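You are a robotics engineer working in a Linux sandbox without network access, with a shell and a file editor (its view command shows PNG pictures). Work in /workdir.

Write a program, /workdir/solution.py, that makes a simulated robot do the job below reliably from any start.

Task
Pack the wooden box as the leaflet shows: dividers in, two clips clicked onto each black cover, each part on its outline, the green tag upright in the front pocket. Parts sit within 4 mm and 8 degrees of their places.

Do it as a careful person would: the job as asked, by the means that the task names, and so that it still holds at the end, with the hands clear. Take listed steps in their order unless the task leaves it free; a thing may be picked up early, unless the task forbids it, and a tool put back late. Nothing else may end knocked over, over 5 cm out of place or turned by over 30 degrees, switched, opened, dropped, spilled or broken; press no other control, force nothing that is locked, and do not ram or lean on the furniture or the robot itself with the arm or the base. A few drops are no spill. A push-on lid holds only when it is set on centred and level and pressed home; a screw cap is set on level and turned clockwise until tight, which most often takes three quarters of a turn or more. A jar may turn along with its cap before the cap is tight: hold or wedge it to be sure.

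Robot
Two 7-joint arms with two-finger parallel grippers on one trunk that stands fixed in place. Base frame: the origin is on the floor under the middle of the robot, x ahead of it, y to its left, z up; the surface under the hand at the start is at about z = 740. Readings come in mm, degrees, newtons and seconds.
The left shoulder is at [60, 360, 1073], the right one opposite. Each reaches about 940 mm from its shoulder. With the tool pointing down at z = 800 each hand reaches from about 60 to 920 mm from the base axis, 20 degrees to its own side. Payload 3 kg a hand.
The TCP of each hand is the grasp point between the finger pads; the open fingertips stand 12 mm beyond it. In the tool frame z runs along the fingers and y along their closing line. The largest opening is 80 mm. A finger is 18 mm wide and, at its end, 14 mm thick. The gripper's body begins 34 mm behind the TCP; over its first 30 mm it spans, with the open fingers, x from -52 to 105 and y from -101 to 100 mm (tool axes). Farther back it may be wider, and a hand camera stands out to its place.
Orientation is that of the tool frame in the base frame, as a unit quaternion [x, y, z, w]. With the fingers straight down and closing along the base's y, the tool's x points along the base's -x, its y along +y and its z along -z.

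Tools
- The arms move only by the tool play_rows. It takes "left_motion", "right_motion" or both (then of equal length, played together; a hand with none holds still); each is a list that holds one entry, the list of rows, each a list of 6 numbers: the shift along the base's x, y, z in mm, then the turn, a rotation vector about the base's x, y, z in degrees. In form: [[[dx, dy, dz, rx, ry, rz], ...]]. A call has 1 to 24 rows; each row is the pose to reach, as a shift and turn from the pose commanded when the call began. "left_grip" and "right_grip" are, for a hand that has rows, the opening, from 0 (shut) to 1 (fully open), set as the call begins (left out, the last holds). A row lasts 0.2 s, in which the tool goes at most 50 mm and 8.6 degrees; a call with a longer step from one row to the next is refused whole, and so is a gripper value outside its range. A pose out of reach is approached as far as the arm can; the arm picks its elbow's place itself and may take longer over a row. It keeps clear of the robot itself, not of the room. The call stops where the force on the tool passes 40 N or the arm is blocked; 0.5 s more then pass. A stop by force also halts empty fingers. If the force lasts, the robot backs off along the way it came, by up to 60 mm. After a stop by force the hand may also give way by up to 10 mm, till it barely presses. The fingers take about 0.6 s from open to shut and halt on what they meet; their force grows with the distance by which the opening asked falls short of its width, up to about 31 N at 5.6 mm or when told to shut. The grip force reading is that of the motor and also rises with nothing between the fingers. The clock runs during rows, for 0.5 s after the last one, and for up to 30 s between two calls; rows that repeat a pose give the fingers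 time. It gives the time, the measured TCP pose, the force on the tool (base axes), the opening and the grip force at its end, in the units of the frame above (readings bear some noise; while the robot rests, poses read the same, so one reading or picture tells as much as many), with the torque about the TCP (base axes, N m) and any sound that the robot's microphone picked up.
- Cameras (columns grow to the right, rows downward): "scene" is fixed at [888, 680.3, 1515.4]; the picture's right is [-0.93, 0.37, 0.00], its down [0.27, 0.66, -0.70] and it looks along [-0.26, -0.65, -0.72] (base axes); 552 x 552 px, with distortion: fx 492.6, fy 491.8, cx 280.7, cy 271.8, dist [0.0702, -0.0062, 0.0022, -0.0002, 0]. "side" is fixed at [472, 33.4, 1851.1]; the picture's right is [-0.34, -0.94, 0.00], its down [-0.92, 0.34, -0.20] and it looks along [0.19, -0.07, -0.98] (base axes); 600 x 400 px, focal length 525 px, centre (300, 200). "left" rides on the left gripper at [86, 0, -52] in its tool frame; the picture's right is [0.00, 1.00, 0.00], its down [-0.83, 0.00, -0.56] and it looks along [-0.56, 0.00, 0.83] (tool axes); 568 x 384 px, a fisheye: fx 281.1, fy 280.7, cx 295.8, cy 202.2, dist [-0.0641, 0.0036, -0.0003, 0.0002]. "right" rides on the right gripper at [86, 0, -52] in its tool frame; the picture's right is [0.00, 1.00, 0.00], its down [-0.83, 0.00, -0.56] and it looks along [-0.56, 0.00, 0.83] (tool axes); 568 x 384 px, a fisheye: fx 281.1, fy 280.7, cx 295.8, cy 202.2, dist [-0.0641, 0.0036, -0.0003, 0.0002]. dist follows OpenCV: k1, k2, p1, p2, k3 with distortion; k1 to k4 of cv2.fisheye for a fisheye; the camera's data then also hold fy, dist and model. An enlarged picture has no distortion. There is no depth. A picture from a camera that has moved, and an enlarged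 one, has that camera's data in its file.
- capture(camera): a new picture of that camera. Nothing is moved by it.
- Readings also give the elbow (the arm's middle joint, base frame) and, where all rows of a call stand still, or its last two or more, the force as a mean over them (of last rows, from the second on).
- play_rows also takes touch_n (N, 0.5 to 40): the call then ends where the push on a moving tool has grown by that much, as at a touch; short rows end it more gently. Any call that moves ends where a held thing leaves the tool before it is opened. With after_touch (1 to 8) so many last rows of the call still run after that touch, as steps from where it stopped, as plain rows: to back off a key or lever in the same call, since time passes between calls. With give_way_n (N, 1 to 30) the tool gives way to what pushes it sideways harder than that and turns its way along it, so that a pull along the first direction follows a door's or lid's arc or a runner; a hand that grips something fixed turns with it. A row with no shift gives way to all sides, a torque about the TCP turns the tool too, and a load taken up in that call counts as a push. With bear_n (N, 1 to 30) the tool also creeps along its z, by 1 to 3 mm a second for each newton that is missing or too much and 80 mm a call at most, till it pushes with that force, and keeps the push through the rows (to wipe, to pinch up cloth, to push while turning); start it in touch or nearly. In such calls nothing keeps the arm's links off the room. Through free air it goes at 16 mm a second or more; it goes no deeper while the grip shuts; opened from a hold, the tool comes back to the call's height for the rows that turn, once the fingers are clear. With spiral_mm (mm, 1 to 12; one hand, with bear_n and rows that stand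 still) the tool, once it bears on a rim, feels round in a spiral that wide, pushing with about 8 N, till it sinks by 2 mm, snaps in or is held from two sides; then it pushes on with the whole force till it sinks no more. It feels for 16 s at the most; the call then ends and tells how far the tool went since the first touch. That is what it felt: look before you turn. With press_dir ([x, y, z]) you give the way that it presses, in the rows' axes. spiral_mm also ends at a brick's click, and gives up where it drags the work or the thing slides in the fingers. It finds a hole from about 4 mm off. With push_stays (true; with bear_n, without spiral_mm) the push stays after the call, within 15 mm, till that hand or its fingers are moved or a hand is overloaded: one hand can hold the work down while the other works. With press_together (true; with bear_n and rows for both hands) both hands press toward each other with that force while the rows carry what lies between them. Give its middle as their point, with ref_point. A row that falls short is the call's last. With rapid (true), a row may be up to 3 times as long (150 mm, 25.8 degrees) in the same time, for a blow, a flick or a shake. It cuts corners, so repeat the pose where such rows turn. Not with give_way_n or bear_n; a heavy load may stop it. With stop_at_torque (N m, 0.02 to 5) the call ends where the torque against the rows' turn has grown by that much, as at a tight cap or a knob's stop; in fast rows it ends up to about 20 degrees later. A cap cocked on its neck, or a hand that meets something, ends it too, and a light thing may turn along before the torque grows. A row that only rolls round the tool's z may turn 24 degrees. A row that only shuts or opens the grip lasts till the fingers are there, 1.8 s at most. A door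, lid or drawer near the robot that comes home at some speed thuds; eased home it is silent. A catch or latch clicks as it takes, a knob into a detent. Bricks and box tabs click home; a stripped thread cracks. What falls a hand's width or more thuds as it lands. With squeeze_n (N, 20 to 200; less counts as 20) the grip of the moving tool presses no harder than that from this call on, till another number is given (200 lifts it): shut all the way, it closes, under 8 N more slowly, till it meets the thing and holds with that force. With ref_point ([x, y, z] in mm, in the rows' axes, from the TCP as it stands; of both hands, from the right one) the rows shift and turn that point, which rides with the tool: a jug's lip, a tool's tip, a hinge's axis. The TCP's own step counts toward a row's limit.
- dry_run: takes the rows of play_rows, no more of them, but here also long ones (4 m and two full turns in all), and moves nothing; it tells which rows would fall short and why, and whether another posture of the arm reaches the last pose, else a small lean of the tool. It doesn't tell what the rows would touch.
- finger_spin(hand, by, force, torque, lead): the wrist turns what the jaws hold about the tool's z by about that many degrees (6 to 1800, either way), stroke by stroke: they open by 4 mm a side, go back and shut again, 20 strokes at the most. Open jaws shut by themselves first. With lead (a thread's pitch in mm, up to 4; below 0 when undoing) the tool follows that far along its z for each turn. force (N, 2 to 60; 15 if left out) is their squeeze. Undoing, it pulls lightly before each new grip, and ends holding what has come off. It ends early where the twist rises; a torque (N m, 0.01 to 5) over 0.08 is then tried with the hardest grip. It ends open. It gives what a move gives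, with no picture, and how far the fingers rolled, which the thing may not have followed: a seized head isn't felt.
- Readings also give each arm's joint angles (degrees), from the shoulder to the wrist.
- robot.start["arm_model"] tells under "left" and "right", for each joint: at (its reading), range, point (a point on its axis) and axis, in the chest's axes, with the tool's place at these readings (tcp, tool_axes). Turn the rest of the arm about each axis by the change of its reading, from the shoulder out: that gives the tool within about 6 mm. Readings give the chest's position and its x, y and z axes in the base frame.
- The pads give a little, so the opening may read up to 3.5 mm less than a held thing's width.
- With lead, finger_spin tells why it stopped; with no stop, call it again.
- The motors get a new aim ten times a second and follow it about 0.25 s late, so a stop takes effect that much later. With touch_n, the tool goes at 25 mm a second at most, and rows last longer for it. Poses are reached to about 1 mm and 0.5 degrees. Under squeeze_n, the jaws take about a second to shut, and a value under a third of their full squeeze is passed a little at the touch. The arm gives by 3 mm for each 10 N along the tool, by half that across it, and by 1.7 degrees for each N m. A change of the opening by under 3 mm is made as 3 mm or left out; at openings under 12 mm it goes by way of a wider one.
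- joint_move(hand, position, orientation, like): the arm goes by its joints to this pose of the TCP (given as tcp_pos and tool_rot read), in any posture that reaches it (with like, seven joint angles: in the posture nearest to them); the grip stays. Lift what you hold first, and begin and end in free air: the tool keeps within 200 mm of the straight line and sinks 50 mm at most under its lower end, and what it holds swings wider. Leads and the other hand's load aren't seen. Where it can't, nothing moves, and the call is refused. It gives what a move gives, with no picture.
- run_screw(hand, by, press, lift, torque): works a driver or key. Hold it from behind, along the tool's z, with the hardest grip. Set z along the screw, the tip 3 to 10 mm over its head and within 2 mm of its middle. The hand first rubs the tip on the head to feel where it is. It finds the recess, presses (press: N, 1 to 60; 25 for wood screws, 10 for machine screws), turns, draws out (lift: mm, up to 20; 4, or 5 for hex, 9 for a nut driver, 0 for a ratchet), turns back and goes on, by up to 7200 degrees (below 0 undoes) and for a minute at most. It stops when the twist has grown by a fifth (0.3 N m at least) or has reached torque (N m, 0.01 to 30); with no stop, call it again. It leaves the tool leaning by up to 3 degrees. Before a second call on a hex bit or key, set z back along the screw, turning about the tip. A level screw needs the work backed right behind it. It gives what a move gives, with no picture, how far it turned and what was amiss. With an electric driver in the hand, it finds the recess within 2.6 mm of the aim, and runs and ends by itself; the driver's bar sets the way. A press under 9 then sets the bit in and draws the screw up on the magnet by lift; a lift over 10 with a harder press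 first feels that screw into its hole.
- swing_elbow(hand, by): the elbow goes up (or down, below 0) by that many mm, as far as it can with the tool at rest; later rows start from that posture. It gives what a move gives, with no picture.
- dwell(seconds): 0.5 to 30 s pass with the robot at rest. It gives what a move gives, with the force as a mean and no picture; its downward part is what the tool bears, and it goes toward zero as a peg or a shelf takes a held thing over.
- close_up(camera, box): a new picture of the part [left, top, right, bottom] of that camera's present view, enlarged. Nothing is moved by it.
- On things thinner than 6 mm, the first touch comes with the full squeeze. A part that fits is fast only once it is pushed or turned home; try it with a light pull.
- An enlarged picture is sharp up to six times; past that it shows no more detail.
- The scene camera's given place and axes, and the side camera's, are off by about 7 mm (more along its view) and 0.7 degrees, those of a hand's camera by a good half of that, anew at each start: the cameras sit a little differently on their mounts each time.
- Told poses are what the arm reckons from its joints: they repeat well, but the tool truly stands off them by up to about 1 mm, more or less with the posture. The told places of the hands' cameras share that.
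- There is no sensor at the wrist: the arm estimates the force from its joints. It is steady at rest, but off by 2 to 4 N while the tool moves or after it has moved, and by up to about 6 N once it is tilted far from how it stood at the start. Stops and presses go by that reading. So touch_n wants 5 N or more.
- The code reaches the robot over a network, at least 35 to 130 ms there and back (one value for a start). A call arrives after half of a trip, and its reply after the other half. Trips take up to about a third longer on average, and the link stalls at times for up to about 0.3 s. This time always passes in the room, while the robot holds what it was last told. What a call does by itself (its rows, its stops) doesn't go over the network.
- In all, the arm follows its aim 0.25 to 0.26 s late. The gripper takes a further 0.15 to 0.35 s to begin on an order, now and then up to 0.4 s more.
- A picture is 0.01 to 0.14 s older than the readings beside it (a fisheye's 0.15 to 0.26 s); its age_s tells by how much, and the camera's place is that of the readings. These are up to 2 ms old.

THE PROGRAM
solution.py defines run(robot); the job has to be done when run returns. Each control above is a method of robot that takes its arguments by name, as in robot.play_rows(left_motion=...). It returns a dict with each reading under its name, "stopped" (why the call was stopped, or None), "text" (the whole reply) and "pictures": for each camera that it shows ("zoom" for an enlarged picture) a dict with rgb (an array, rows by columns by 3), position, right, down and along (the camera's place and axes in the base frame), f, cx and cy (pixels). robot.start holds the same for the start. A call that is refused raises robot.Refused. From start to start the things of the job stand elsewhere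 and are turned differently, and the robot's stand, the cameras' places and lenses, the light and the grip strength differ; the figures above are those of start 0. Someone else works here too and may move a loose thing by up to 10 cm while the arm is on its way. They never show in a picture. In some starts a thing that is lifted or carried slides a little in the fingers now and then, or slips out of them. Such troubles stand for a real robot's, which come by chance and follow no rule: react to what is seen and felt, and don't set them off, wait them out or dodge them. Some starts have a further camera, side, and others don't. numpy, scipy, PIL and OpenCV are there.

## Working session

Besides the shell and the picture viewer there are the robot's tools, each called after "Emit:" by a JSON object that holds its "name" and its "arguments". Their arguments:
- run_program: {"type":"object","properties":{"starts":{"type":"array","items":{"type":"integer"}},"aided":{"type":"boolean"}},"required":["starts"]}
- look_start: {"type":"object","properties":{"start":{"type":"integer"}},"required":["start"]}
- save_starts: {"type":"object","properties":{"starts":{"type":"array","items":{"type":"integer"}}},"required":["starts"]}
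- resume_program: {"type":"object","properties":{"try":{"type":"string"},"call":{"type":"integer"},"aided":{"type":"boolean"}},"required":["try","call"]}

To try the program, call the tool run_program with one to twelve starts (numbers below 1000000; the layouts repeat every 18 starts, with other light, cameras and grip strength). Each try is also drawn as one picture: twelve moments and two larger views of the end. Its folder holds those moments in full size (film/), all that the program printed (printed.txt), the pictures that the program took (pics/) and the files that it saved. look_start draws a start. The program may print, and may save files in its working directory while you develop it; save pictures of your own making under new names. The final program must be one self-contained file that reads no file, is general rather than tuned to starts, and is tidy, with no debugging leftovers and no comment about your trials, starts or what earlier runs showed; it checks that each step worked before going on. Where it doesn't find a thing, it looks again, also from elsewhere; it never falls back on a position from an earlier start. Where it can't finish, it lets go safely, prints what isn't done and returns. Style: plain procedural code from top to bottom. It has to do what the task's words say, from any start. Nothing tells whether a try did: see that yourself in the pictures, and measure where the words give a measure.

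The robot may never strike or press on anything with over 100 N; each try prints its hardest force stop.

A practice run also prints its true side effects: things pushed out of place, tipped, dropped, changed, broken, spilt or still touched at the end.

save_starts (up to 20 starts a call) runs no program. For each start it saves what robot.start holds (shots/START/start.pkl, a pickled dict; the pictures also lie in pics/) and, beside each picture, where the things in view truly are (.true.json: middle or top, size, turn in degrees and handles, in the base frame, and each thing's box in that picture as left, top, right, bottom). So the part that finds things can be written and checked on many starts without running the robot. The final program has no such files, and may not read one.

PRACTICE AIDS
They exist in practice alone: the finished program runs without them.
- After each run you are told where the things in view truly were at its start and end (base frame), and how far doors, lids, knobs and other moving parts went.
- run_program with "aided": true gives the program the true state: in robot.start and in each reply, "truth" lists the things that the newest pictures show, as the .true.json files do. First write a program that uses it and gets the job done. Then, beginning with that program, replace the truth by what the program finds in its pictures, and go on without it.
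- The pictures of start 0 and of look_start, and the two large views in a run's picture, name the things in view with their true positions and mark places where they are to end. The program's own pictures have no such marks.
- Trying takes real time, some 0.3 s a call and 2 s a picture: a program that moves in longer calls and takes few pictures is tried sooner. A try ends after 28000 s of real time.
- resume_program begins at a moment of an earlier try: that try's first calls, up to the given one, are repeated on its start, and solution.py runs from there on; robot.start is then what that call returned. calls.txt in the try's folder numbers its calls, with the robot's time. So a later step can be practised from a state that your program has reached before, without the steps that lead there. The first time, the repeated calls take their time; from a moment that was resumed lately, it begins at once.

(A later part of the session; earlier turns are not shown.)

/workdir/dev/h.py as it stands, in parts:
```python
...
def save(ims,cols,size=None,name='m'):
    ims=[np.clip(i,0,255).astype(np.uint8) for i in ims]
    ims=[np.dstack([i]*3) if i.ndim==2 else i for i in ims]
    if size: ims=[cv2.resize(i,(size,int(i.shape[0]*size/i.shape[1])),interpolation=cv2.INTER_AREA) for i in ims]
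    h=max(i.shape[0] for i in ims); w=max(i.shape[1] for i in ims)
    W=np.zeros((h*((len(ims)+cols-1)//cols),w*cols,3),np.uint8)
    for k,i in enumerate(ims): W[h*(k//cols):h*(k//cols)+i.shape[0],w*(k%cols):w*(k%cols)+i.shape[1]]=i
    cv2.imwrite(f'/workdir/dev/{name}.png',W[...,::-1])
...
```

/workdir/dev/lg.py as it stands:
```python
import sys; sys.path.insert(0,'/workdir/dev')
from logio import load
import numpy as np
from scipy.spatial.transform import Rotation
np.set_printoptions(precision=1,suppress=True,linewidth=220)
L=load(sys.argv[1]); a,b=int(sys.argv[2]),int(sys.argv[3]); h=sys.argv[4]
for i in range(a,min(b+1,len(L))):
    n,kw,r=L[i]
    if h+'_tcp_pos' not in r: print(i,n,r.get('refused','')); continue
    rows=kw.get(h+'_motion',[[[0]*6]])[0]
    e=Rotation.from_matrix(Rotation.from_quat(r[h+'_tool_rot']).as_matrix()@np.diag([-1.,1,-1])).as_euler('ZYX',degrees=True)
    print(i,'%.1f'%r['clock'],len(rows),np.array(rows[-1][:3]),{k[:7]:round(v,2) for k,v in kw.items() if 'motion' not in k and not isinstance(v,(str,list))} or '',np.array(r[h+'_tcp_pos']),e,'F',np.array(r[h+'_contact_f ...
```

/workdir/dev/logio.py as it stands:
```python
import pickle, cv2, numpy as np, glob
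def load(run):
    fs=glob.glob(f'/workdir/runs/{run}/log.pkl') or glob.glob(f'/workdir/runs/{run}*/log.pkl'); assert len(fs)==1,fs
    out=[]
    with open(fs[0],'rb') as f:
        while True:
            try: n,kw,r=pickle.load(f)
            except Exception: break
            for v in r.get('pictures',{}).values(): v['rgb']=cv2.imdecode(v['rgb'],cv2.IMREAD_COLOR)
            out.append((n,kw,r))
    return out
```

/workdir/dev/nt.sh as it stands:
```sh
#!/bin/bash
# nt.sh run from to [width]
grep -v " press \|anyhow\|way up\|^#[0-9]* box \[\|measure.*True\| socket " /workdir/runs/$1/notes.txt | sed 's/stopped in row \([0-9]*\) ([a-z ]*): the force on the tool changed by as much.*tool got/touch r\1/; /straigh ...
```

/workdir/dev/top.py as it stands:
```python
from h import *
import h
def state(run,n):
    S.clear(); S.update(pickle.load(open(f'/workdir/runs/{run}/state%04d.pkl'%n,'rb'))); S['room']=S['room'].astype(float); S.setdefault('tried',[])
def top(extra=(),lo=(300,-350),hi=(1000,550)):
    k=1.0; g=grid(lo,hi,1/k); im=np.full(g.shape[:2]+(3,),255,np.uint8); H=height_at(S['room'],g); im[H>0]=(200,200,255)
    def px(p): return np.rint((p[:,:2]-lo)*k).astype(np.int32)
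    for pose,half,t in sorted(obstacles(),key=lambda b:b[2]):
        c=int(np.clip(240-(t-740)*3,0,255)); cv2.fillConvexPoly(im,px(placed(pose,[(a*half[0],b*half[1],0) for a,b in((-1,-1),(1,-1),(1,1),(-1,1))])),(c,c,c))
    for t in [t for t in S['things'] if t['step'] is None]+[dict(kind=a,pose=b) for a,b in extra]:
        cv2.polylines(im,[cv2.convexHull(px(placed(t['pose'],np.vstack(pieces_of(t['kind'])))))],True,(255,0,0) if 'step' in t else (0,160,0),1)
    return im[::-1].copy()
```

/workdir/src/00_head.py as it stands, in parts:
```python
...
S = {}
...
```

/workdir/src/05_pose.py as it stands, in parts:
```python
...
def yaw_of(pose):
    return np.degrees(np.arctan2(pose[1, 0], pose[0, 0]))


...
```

```bash
cd /workdir && awk '$7>3' /tmp/f.txt | sort -k5 -n -r | head -40 | paste - - ; python dev/lg.py 024_start1 76 85 left | cut -c1-150; dev/nt.sh 024_start11 189 300 120 | grep -v "anyhow\|way up\| box \|FOUND"; ls runs/024_start10/o0192* runs/024_start5/o0309* runs/024_start11/o019*  runs/024_start11/o02[0-4]*; cat > /tmp/a.py <<'E'
import sys; sys.path.insert(0,'/workdir/dev')
from top import *
state('024_start1',74); a=top(lo=(450,50),hi=(900,450)); print([s[:3,3] for s in S['rack']],[yaw_of(s) for s in S['rack']])
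ims=[a,cv2.imread(glob.glob('/workdir/runs/024_start1/o0074*')[0])[...,::-1]]
for f in('024_start10/o0192_FOUND','024_start5/o0309_FOUND','024_start10/o0356_FOUND','024_start11/o0189_FOUND'): ims.append(cv2.imread('/workdir/runs/'+f+'.jpg')[...,::-1])
save(ims,3,400)
E
python /tmp/a.py
```

```text
10 #472 short score 0.81 err 4 tilt 90/90	10 #508 short score 0.78 err 4 tilt 90/90
10 #438 short score 0.73 err 7 tilt 90/75	7 #662 short score 0.70 err 285 tilt 90/2
7 #407 short score 0.70 err 190 tilt 90/1	5 #283 short score 0.67 err 14 tilt 95/90
10 #192 short score 0.67 err 163 tilt 20/2	7 #718 short score 0.66 err 282 tilt 90/4
11 #240 short score 0.66 err 6 tilt 0/0	0 #324 short score 0.66 err 55 tilt 0/2
5 #604 short score 0.65 err 51 tilt 0/6	5 #502 short score 0.64 err 62 tilt 0/12
10 #305 short score 0.64 err 183 tilt 20/3	5 #705 short score 0.63 err 58 tilt 0/11
3 #422 short score 0.63 err 194 tilt 90/2	0 #269 short score 0.63 err 44 tilt 0/2
5 #447 short score 0.62 err 58 tilt 0/11	10 #250 short score 0.62 err 168 tilt 20/15
5 #758 short score 0.61 err 59 tilt 0/12	5 #657 short score 0.60 err 71 tilt 0/12
5 #401 short score 0.59 err 61 tilt 0/16	3 #631 short score 0.59 err 216 tilt 90/15
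5 #556 short score 0.58 err 54 tilt 0/13	5 #355 short score 0.58 err 60 tilt 0/16
3 #686 short score 0.58 err 207 tilt 90/15	10 #356 short score 0.58 err 7 tilt 20/0
3 #738 short score 0.56 err 193 tilt 90/17	3 #527 short score 0.56 err 195 tilt 90/7
3 #239 short score 0.56 err 22 tilt 118/0	3 #791 short score 0.54 err 171 tilt 90/26
3 #476 short score 0.53 err 219 tilt 90/31	3 #277 short score 0.53 err 23 tilt 118/0
7 #463 short score 0.52 err 226 tilt 90/26	3 #582 short score 0.51 err 218 tilt 90/31
3 #315 short score 0.51 err 34 tilt 118/0	5 #309 short score 0.50 err 61 tilt 0/7
7 #515 short score 0.46 err 20 tilt 90/101	7 #767 short score 0.45 err 237 tilt 90/14
76 207.3 24 [ 62.1 -14.4   0. ]  [780.2 256.8 956.9] [-109.7    0.1   -0.1] F [ 0.8 -0.2  0.4] w 79.9  
77 211.7 19 [  24.9   -5.8 -123.7]  [805.4 250.7 833.2] [-175.5    0.    -0.2] F [ 0.   0.  -0.2] w 79.9  
78 213.0 2 [0. 0. 0.] {'left_gr': 0.72} [805.3 250.7 833.2] [-175.5    0.    -0.2] F [-0.1 -0.1 -0.2] w 58.1  
79 214.2 3 [  0.    0.  -29.5]  [805.5 250.8 804.3] [-175.5    0.    -0.2] F [ 0.1 -1.1  1.5] w 58.1  
80 215.3 3 [  0.   0. -20.]  [811.  251.7 801.2] [-175.8    1.    -1.2] F [ 8.   0.1 22.9] w 58.1  
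81 216.5 4 [ -5.8  -0.6 -17.7]  [813.5 253.3 802.2] [-175.7    0.9   -1.3] F [ 1.1 -2.5  5.3] w 57.8  stopped in row 4 (left hand): 
82 217.9 4 [ -8.3  -2.2 -18.7]  [812.2 252.8 801.8] [-175.8    0.9   -0.5] F [12.   2.  29.6] w 58.3  
83 218.9 4 [ -7.   -1.7 -18.3]  [813.6 254.3 800.8] [-176.     1.2   -1.7] F [ 0.5 -1.9  5. ] w 57.8  stopped in row 3 (left hand): 
84 220.6 19 [ -8.4  -3.2 -33.8] {'touch_n': 8} [814.7 254.  800.6] [-175.9    1.1   -1. ] F [ 3.  -0.1  4. ] w 58.1  stopped in row 5 (left hand): 
85 222.8 24 [ -6.2  -1.9 -22. ] {'touch_n': 8} [814.3 253.8 800.7] [-175.9    0.8   -0.8] F [2.1 0.9 3. ] w 58.1  stopped in row 9 (left hand): 
#189 == job short left 0 0 -9 [694.1 174.9] [624.8 -44.4] True False 32.72
#199 take short left 0.29 3.20 0.30
#200 stop left stopped in row 6 (left hand): the held thing left the tool; the commanded pose is now the measured one [6
#200 LOST short [694.5 175.5 770.2]
#230 straighten right [-24.2, 13.1, 61.5, 114.7, -13.4, 59.4, -154.2]
#231 straightened right [0.4, -7.2, 4.2, 129.8, 1.5, 67.3, 3.8] None
#240 == job short left 0 0 -30 [692.4 174.5] [625.0 -44.2] True False 65.89
#241 straighten right [-23.8, 22.2, 62.7, 108.1, -22.0, 62.8, -149.5]
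#242 straightened right [-2.7, -7.1, 7.2, 129.8, 1.9, 67.2, 3.6] None
#253 take short left -0.56 8.20 1.90
#284 straighten right [-30.2, 21.4, 69.9, 111.8, -22.8, 62.3, -148.6]
#285 straightened right [-1.5, -7.1, 6.0, 129.7, 1.8, 67.4, 3.4] None
#294 == job short left 1 0 -9 [693.3 174.8] [625.2 -44.2] True False 41.19
#295 straighten right [-20.4, 26.2, 59.6, 102.6, -24.7, 65.6, -147.8]
#296 straightened right [-3.9, -7.3, 8.4, 129.9, 1.9, 67.1, 3.3] None
runs/024_start11/o0192_measure.jpg
runs/024_start11/o0194_measure.jpg
runs/024_start11/o0208_box.jpg
runs/024_start11/o0218_FOUND.jpg
runs/024_start11/o0246_measure.jpg
runs/024_start11/o0248_measure.jpg
runs/024_start5/o0309_FOUND.jpg
[array([695.33, 230.04, 746.  ]), array([694.19, 274.85, 746.  ]), array([675.87, 315.84, 746.  ])] [np.float64(0.17855128909228285), np.float64(0.010407225658355225), np.float64(0.3657307859943847)]ls: cannot access 'runs/024_start10/o0192*': No such file or directory
[ WARN:0@0.273] global loadsave.cpp:275 findDecoder imread_('/workdir/runs/024_start10/o0192_FOUND.jpg'): can't open/read file: check file path/integrity
Traceback (most recent call last):
  File "/tmp/a.py", line 5, in <module>
    for f in('024_start10/o0192_FOUND','024_start5/o0309_FOUND','024_start10/o0356_FOUND','024_start11/o0189_FOUND'): ims.append(cv2.imread('/workdir/runs/'+f+'.jpg')[...,::-1])
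                                                                                                                                 ~~~~~~~~~~~~~~~~~~~~~~~~~~~~~~~~~~~~~^^^^^^^^^^
TypeError: 'NoneType' object is not subscriptable
```

View /workdir/dev/m.png

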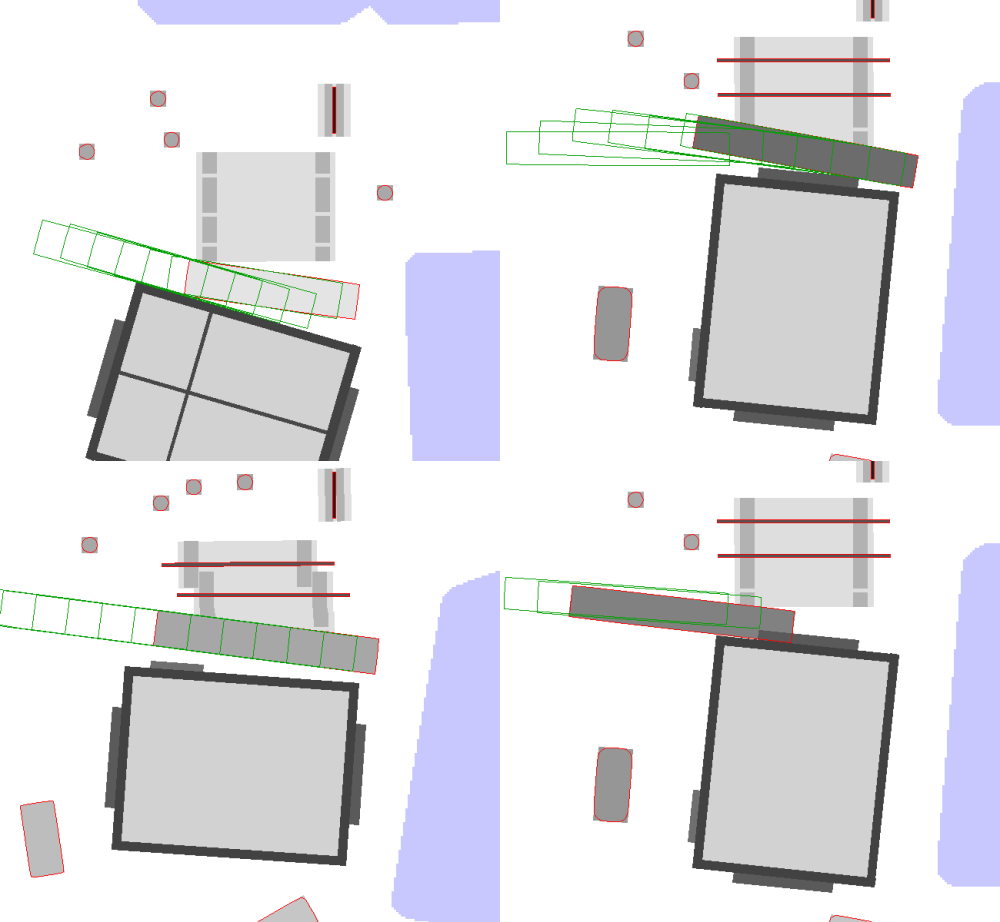

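```bash
cd /workdir && cp -r src old/src_024 && wc -l src/*.py && cat src/00_head.py src/05_pose.py src/10_arm.py
```

```text
    88 src/00_head.py
   101 src/05_pose.py
   124 src/10_arm.py
   109 src/20_see.py
   199 src/30_fit.py
   224 src/40_find.py
   137 src/45_fallen.py
   351 src/50_plan.py
   674 src/60_do.py
    54 src/70_run.py
  2061 total
"""Packs the trim set into the wooden box in the order of the leaflet. Lengths in mm, angles in degrees."""
import contextlib
import functools
import itertools

import cv2
import numpy as np
from scipy import ndimage
from scipy.optimize import least_squares
from scipy.spatial.distance import cdist
from scipy.spatial.transform import Rotation

SIDE = {"left": 1, "right": -1}
OTHER = {"left": "right", "right": "left"}
ARM_LENGTH = 719.0
DOWN = np.diag([-1.0, 1.0, -1.0])
TABLE = 740.0
WORK_LOW, WORK_HIGH = (290.0, -760.0), (1000.0, 680.0)
MEETING = (520.0, 0.0, 950.0)
PARKED = {hand: np.array([430.0, side * 540.0, 1040.0]) for hand, side in SIDE.items()}
TOTE = 76.0
LEAFLET_SLOPE = 1.25
MAP_LOW, MAP_HIGH, MAP_PITCH = (200.0, -850.0), (1150.0, 850.0), 3.0

# The box in its own frame: the origin is the middle of its floor and the pocket is toward -y.
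FLOOR = 10.0
RIM = 48.0
BOX_INNER = (141.0, 108.0)
BOX_SEAM = (146.0, 113.0)
BOX_OUTER = (152.0, 119.0)
COLUMN = {"cover": -96.0, "cup": 0.0, "bezel": 96.0}
ROWS = (-55.0, 55.0)
CROSS_SLOTS = (-48.0, 48.0)
POCKET = (85.0, -122.5, 10.0)

# The things in their own frames: the origin is the middle of the foot.
SIZE = {kind: np.array(size, float) for kind, size in dict(
    long=(290, 4, 46), short=(224, 4, 46), tag=(60, 4, 64),
    cover=(42, 96, 15), bezel=(44, 96, 17), cup=(44, 96, 30), clip=(20, 20, 24)).items()}
COUNT = dict(long=1, short=2, tag=1, cover=2, bezel=2, cup=2, clip=4)
DIVIDERS = ("long", "short")
PLATES = DIVIDERS + ("tag",)
NOTCHES = dict(long=[(-48, 24, 43), (48, 24, 43)], short=[(0, 3, 22)])
PRINT = ((-19, 0, 36), (19, 0, 56))

# The convex pieces of the other things, each spanned by level rings: half width, half length, corner radius, height.
PIECES = dict(
    cover=[[(20.6, 47.3, 8.5, 0), (21, 47.9, 8.1, 14)]],
    bezel=[[(21.6, 47.2, 2, 0), (21.6, 47.2, 2, 17)]],
    cup=[[(14, 39.5, 7, 0), (17, 43.5, 10, 3.5), (22.1, 47.7, 14, 25.5), (22.1, 47.7, 14, 30)]],
    clip=[[(r, r, r, z) for r, z in piece] for piece in (((7.6, 0), (8, 6)), ((9.8, 5), (9.8, 6.4)), ((5, 5), (5.9, 11), (5.9, 19.5), (2.8, 24)))])

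# The ways in which things come to rest, as turns from upright about their own x and y.
UPRIGHT, FLAT, UPTURNED, SIDEWAYS, CUP_SIDE, CLIP_SIDE = (0, 0), (90, 0), (0, 180), (0, 90), (0, 84), (0, 105)
RESTS = dict(long=[FLAT], short=[FLAT], tag=[FLAT, SIDEWAYS], cover=[SIDEWAYS], bezel=[SIDEWAYS],
             cup=[CUP_SIDE, UPTURNED], clip=[CLIP_SIDE, UPTURNED])

# The ranges of brightness, warmth and rosiness, against the table, that each material shows.
BROWN = ((-2.0, 1.0), (0.25, 0.9), (0.068, 0.2))
MATERIAL = dict(long=BROWN, short=BROWN, tag=((-2.0, 1.0), (-0.4, 0.5), (-1.5, -0.1)), cover=((-9.0, -0.5), (-0.15, 0.18), (-0.1, 0.3)),
                cup=((-1.6, 1.0), (-0.16, -0.015), (0.015, 0.08)), bezel=((-1.2, 2.0), (-0.13, 0.08), (0.014, 0.08)),
                clip=((-1.4, 2.0), (-0.03, 0.19), (0.013, 0.08)))

RACK_FOOT = 6.0
RACK_BARS, RACK_BAR_TOP = (-73.5, 73.5), 14.5
SOCKETS = (-24.0, 24.0)
SOCKET_FLOOR, SOCKET_TOP = 8.9, 13.0

# The leaflet's steps: what goes where in the box, and its turn there.
STEPS = ([("long", (0, 0, 0), 0)] + [("short", (x, 0, 0), 90) for x in CROSS_SLOTS]
         + [("cover", (COLUMN["cover"], y, 0), 0) for y in ROWS]
         + [("clip", (COLUMN["cover"], y + socket, SOCKET_FLOOR), 0) for y in ROWS for socket in SOCKETS]
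         + [(kind, (COLUMN[kind], y, 0), 0) for kind in ("cup", "bezel") for y in ROWS] + [("tag", POCKET, 0)])

RETRIES = ((0, 0), (0, 0), (1.3, 0), (-1.3, 0), (0, 1.3), (0, -1.3))
MARK = 50.0
ANY, DARK, LIGHT, LINE = 0, 1, -1, 2

S = {}


class Stuck(Exception):
    """The job can't go on."""


class Lost(Exception):
    """The carried thing has left the fingers."""


# ------------------------------------------------------------------ poses

def framed(p, axes):
    pose = np.eye(4)
    pose[:3, :3], pose[:3, 3] = axes, p
    return pose


def pose_at(p, yaw=0.0):
    return framed(p, Rotation.from_euler("z", yaw, degrees=True).as_matrix())


def tool_at(p, yaw, pitch=0.0, roll=0.0):
    """The tool pointing down, its camera behind it as seen along `yaw`, leaning ahead by `pitch`."""
    return pose_at(p, yaw) @ nudge([0, 0, 0, roll, -pitch, 0]) @ framed([0, 0, 0], DOWN)


def nudge(change):
    """The pose for a shift and a rotation vector."""
    return framed(change[:3], Rotation.from_rotvec(change[3:], degrees=True).as_matrix())


def change_of(start, end):
    """The shift and rotation vector, in the base's axes, from one pose to another."""
    return np.r_[end[:3, 3] - start[:3, 3], Rotation.from_matrix(end[:3, :3] @ start[:3, :3].T).as_rotvec(degrees=True)]


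def shifted(pose, by):
    return framed(pose[:3, 3] + by, pose[:3, :3])


def raised(pose, by):
    return shifted(pose, [0, 0, by])


def placed(pose, points):
    return np.asarray(points, float) @ pose[:3, :3].T + pose[:3, 3]


def within(pose, points):
    return (np.asarray(points, float) - pose[:3, 3]) @ pose[:3, :3]


def yaw_of(pose):
    return np.degrees(np.arctan2(pose[1, 0], pose[0, 0]))


def tilt_of(pose):
    return np.degrees(np.arccos(np.clip(pose[2, 2], -1, 1)))


def wrap(angle, period=360.0):
    return (angle + period / 2) % period - period / 2


def seat_of(step):
    """Where a step's thing belongs, in the box's frame."""
    return pose_at(*STEPS[step][1:])


def packed(*kinds):
    return [thing for thing in S["things"] if thing["step"] is not None and thing["kind"] in kinds]


def steps_left():
    return [step for step in range(len(STEPS)) if all(thing["step"] != step for thing in S["things"])]


def lying(rest):
    return nudge([0, 0, 0, *rest, 0])


def middle_of(kind, pose):
    return placed(pose, [0, 0, SIZE[kind][2] / 2])


def resting(kind, rest):
    """The pose of a thing that rests in this way on the level 0, with its middle over the origin."""
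    pose = raised(lying(rest), -placed(lying(rest), np.vstack(pieces_of(kind)))[:, 2].min())
    return shifted(pose, middle_of(kind, pose) * [-1, -1, 0])


def level_frame(kind, pose):
    """A level frame at a thing's middle, turned as its length lies."""
    if kind in PLATES:
        axis = 0 if abs(pose[2, 0]) < 0.7 else 2
    else:
        axis = 2 if kind == "clip" and 30 < tilt_of(pose) < 150 else 1
    return pose_at(middle_of(kind, pose), np.degrees(np.arctan2(pose[1, axis], pose[0, axis])) - 90 * (axis == 1))


def lattice(low, high, gap=4.0):
    axes = [np.linspace(a, b, int(np.ceil(abs(b - a) / gap)) + 1) for a, b in zip(low, high)]
    return np.stack(np.meshgrid(*axes), -1).reshape(-1, 3)


def corners_of(kind):
    x, y, z = SIZE[kind] / [2, 2, 1]
    return np.array([(a, b, c) for a in (-x, x) for b in (-y, y) for c in (0, z)])


# ------------------------------------------------------------------ moving the arms

def tool_pose(hand):
    return framed(S["read"][hand + "_tcp_pos"], Rotation.from_quat(S["read"][hand + "_tool_rot"]).as_matrix())


def width(hand):
    return S["read"][hand + "_width"]


def push(hand):
    return S["read"][hand + "_contact_force"][2]


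def holding(hand, way):
    return max(1, way["span"] - 4 - way["slack"]) < width(hand) < way["span"] + 3.5 + way["slack"]


def load_of(hand):
    """What this hand carries, if anything: the thing, the way it is gripped and its pose in the tool's frame."""
    return S["load"] if S["load"] and S["load"]["hand"] == hand else None


def bearing(hand, p):
    """The direction of p as seen from the hand's shoulder."""
    d = np.asarray(p)[:2] - S["shoulder"][hand][:2]
    return np.degrees(np.arctan2(d[1], d[0]))


def nearer_hand(p):
    return min(SIDE, key=lambda hand: np.linalg.norm(S["shoulder"][hand] - p))


def easy_yaw(hand, p):
    """The yaw that puts the last joint in the middle of its range."""
    return bearing(hand, p) - SIDE[hand] * 50


def angles(hand, pose):
    """Yaw, pitch and roll of a tool pose; the yaw is the whole turn that the wrist would take."""
    z, w = Rotation.from_matrix(pose[:3, :3] @ DOWN).as_quat()[2:]
    yaw, middle = np.degrees(2 * np.arctan2(z, w)), easy_yaw(hand, pose[:3, 3])
    roll, pitch = change_of(framed([0, 0, 0], DOWN), pose_at([0, 0, 0], -yaw) @ pose)[3:5]
    return np.array([middle + wrap(yaw - middle), -pitch, roll])


def reach_left(hand, pose):
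    """How far the arm could still go out at this tool pose before it is stretched or comes near the parked one."""
    wrist = placed(pose, [0, 0, -207])
    d = S["shoulder"][hand] - wrist
    height = d @ pose[:3, 2]
    return min(ARM_LENGTH - np.hypot(np.linalg.norm(d - height * pose[:3, 2]) - 88, height), np.linalg.norm((wrist - PARKED[OTHER[hand]])[:2]) - 285)


def in_reach(hand, pose):
    """The pose, drawn back toward the shoulder if the arm is too short for it."""
    back = -pose_at([0, 0, 0], bearing(hand, pose[:3, 3]))[:3, 0]
    for _ in range(200):
        if reach_left(hand, pose) < 3:
            pose = shifted(pose, 2 * back)
    return pose


def between(hand, start, end, step):
    """Tool poses along the straight way from one pose to another, easing in and out."""
    a, b = np.r_[start[:3, 3], angles(hand, start)], np.r_[end[:3, 3], angles(hand, end)]
    count = int(max(1, np.ceil(np.linalg.norm((b - a)[:3]) / step), np.ceil(np.linalg.norm((b - a)[3:]) / 7)))
    shares = np.arange(1, count + 1) / count
    if count >= 4:
        shares = np.r_[(0.4 + np.arange(count) * (count - 0.8) / (count - 1)) / count, 1.0]
    return [tool_at(q[:3], *q[3:]) for q in a + np.outer(shares, b - a)]


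def play(hand, poses, **options):
    """Play tool poses as rows; False if the arm was stopped or fell short."""
    for first in range(0, len(poses), 24):
        part = poses[first:first + 24]
        rows = np.round([change_of(S["aim"][hand], pose) for pose in part], 3).tolist()
        S["read"] = S["robot"].play_rows(**{hand + "_motion": [rows]}, **options)
        S["heard"] += S["read"].get("heard", "")
        stopped = S["read"]["stopped"] or "out of reach" in S["read"]["text"]
        S["aim"][hand] = tool_pose(hand) if stopped or "bear_n" in options else part[-1]
        if "other arm" in S["read"]["text"]:
            S["aim"][OTHER[hand]] = tool_pose(OTHER[hand])
        if stopped:
            note("stop", hand, S["read"]["stopped"], tool_pose(hand)[:3, 3], "for", part[-1][:3, 3], S["read"][hand + "_joint angles"])
        if load_of(hand) and not holding(hand, S["load"]["way"]):
            raise Lost
        if stopped:
            return False
    return True


def move(hand, pose, step=35.0, rest=0, **options):
    """Go straight to a pose, `step` mm a row at the most, then hold still for `rest` rows."""
    return play(hand, between(hand, S["aim"][hand], pose, step) + [pose] * rest, **options)


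def set_grip(hand, opening):
    play(hand, [S["aim"][hand]] * 2, **{hand + "_grip": opening / 80})


def trimmed(hand, pose):
    """The pose to command so that the tool, which lags its aim a little, comes to `pose`."""
    lag = change_of(tool_pose(hand), S["aim"][hand])
    return framed(pose[:3, 3] + lag[:3], nudge(lag)[:3, :3] @ pose[:3, :3])


def settle(hand, pose):
    """Bring the measured tool pose onto a nearby pose."""
    for _ in range(3):
        miss = change_of(tool_pose(hand), pose)
        if np.abs(miss[:3]).max() > 0.2 or np.abs(miss[3:]).max() > 0.2:
            move(hand, trimmed(hand, pose), step=8, rest=1)


def lower(hand, pose, step=2.0):
    """Go down to a pose slowly and stop at a touch; gives how far above it the tool ended."""
    goal = trimmed(hand, pose)
    if not move(hand, goal, step=step, touch_n=8):
        move(hand, goal, step=1.0, touch_n=8)
    return tool_pose(hand)[2, 3] - pose[2, 3]
```

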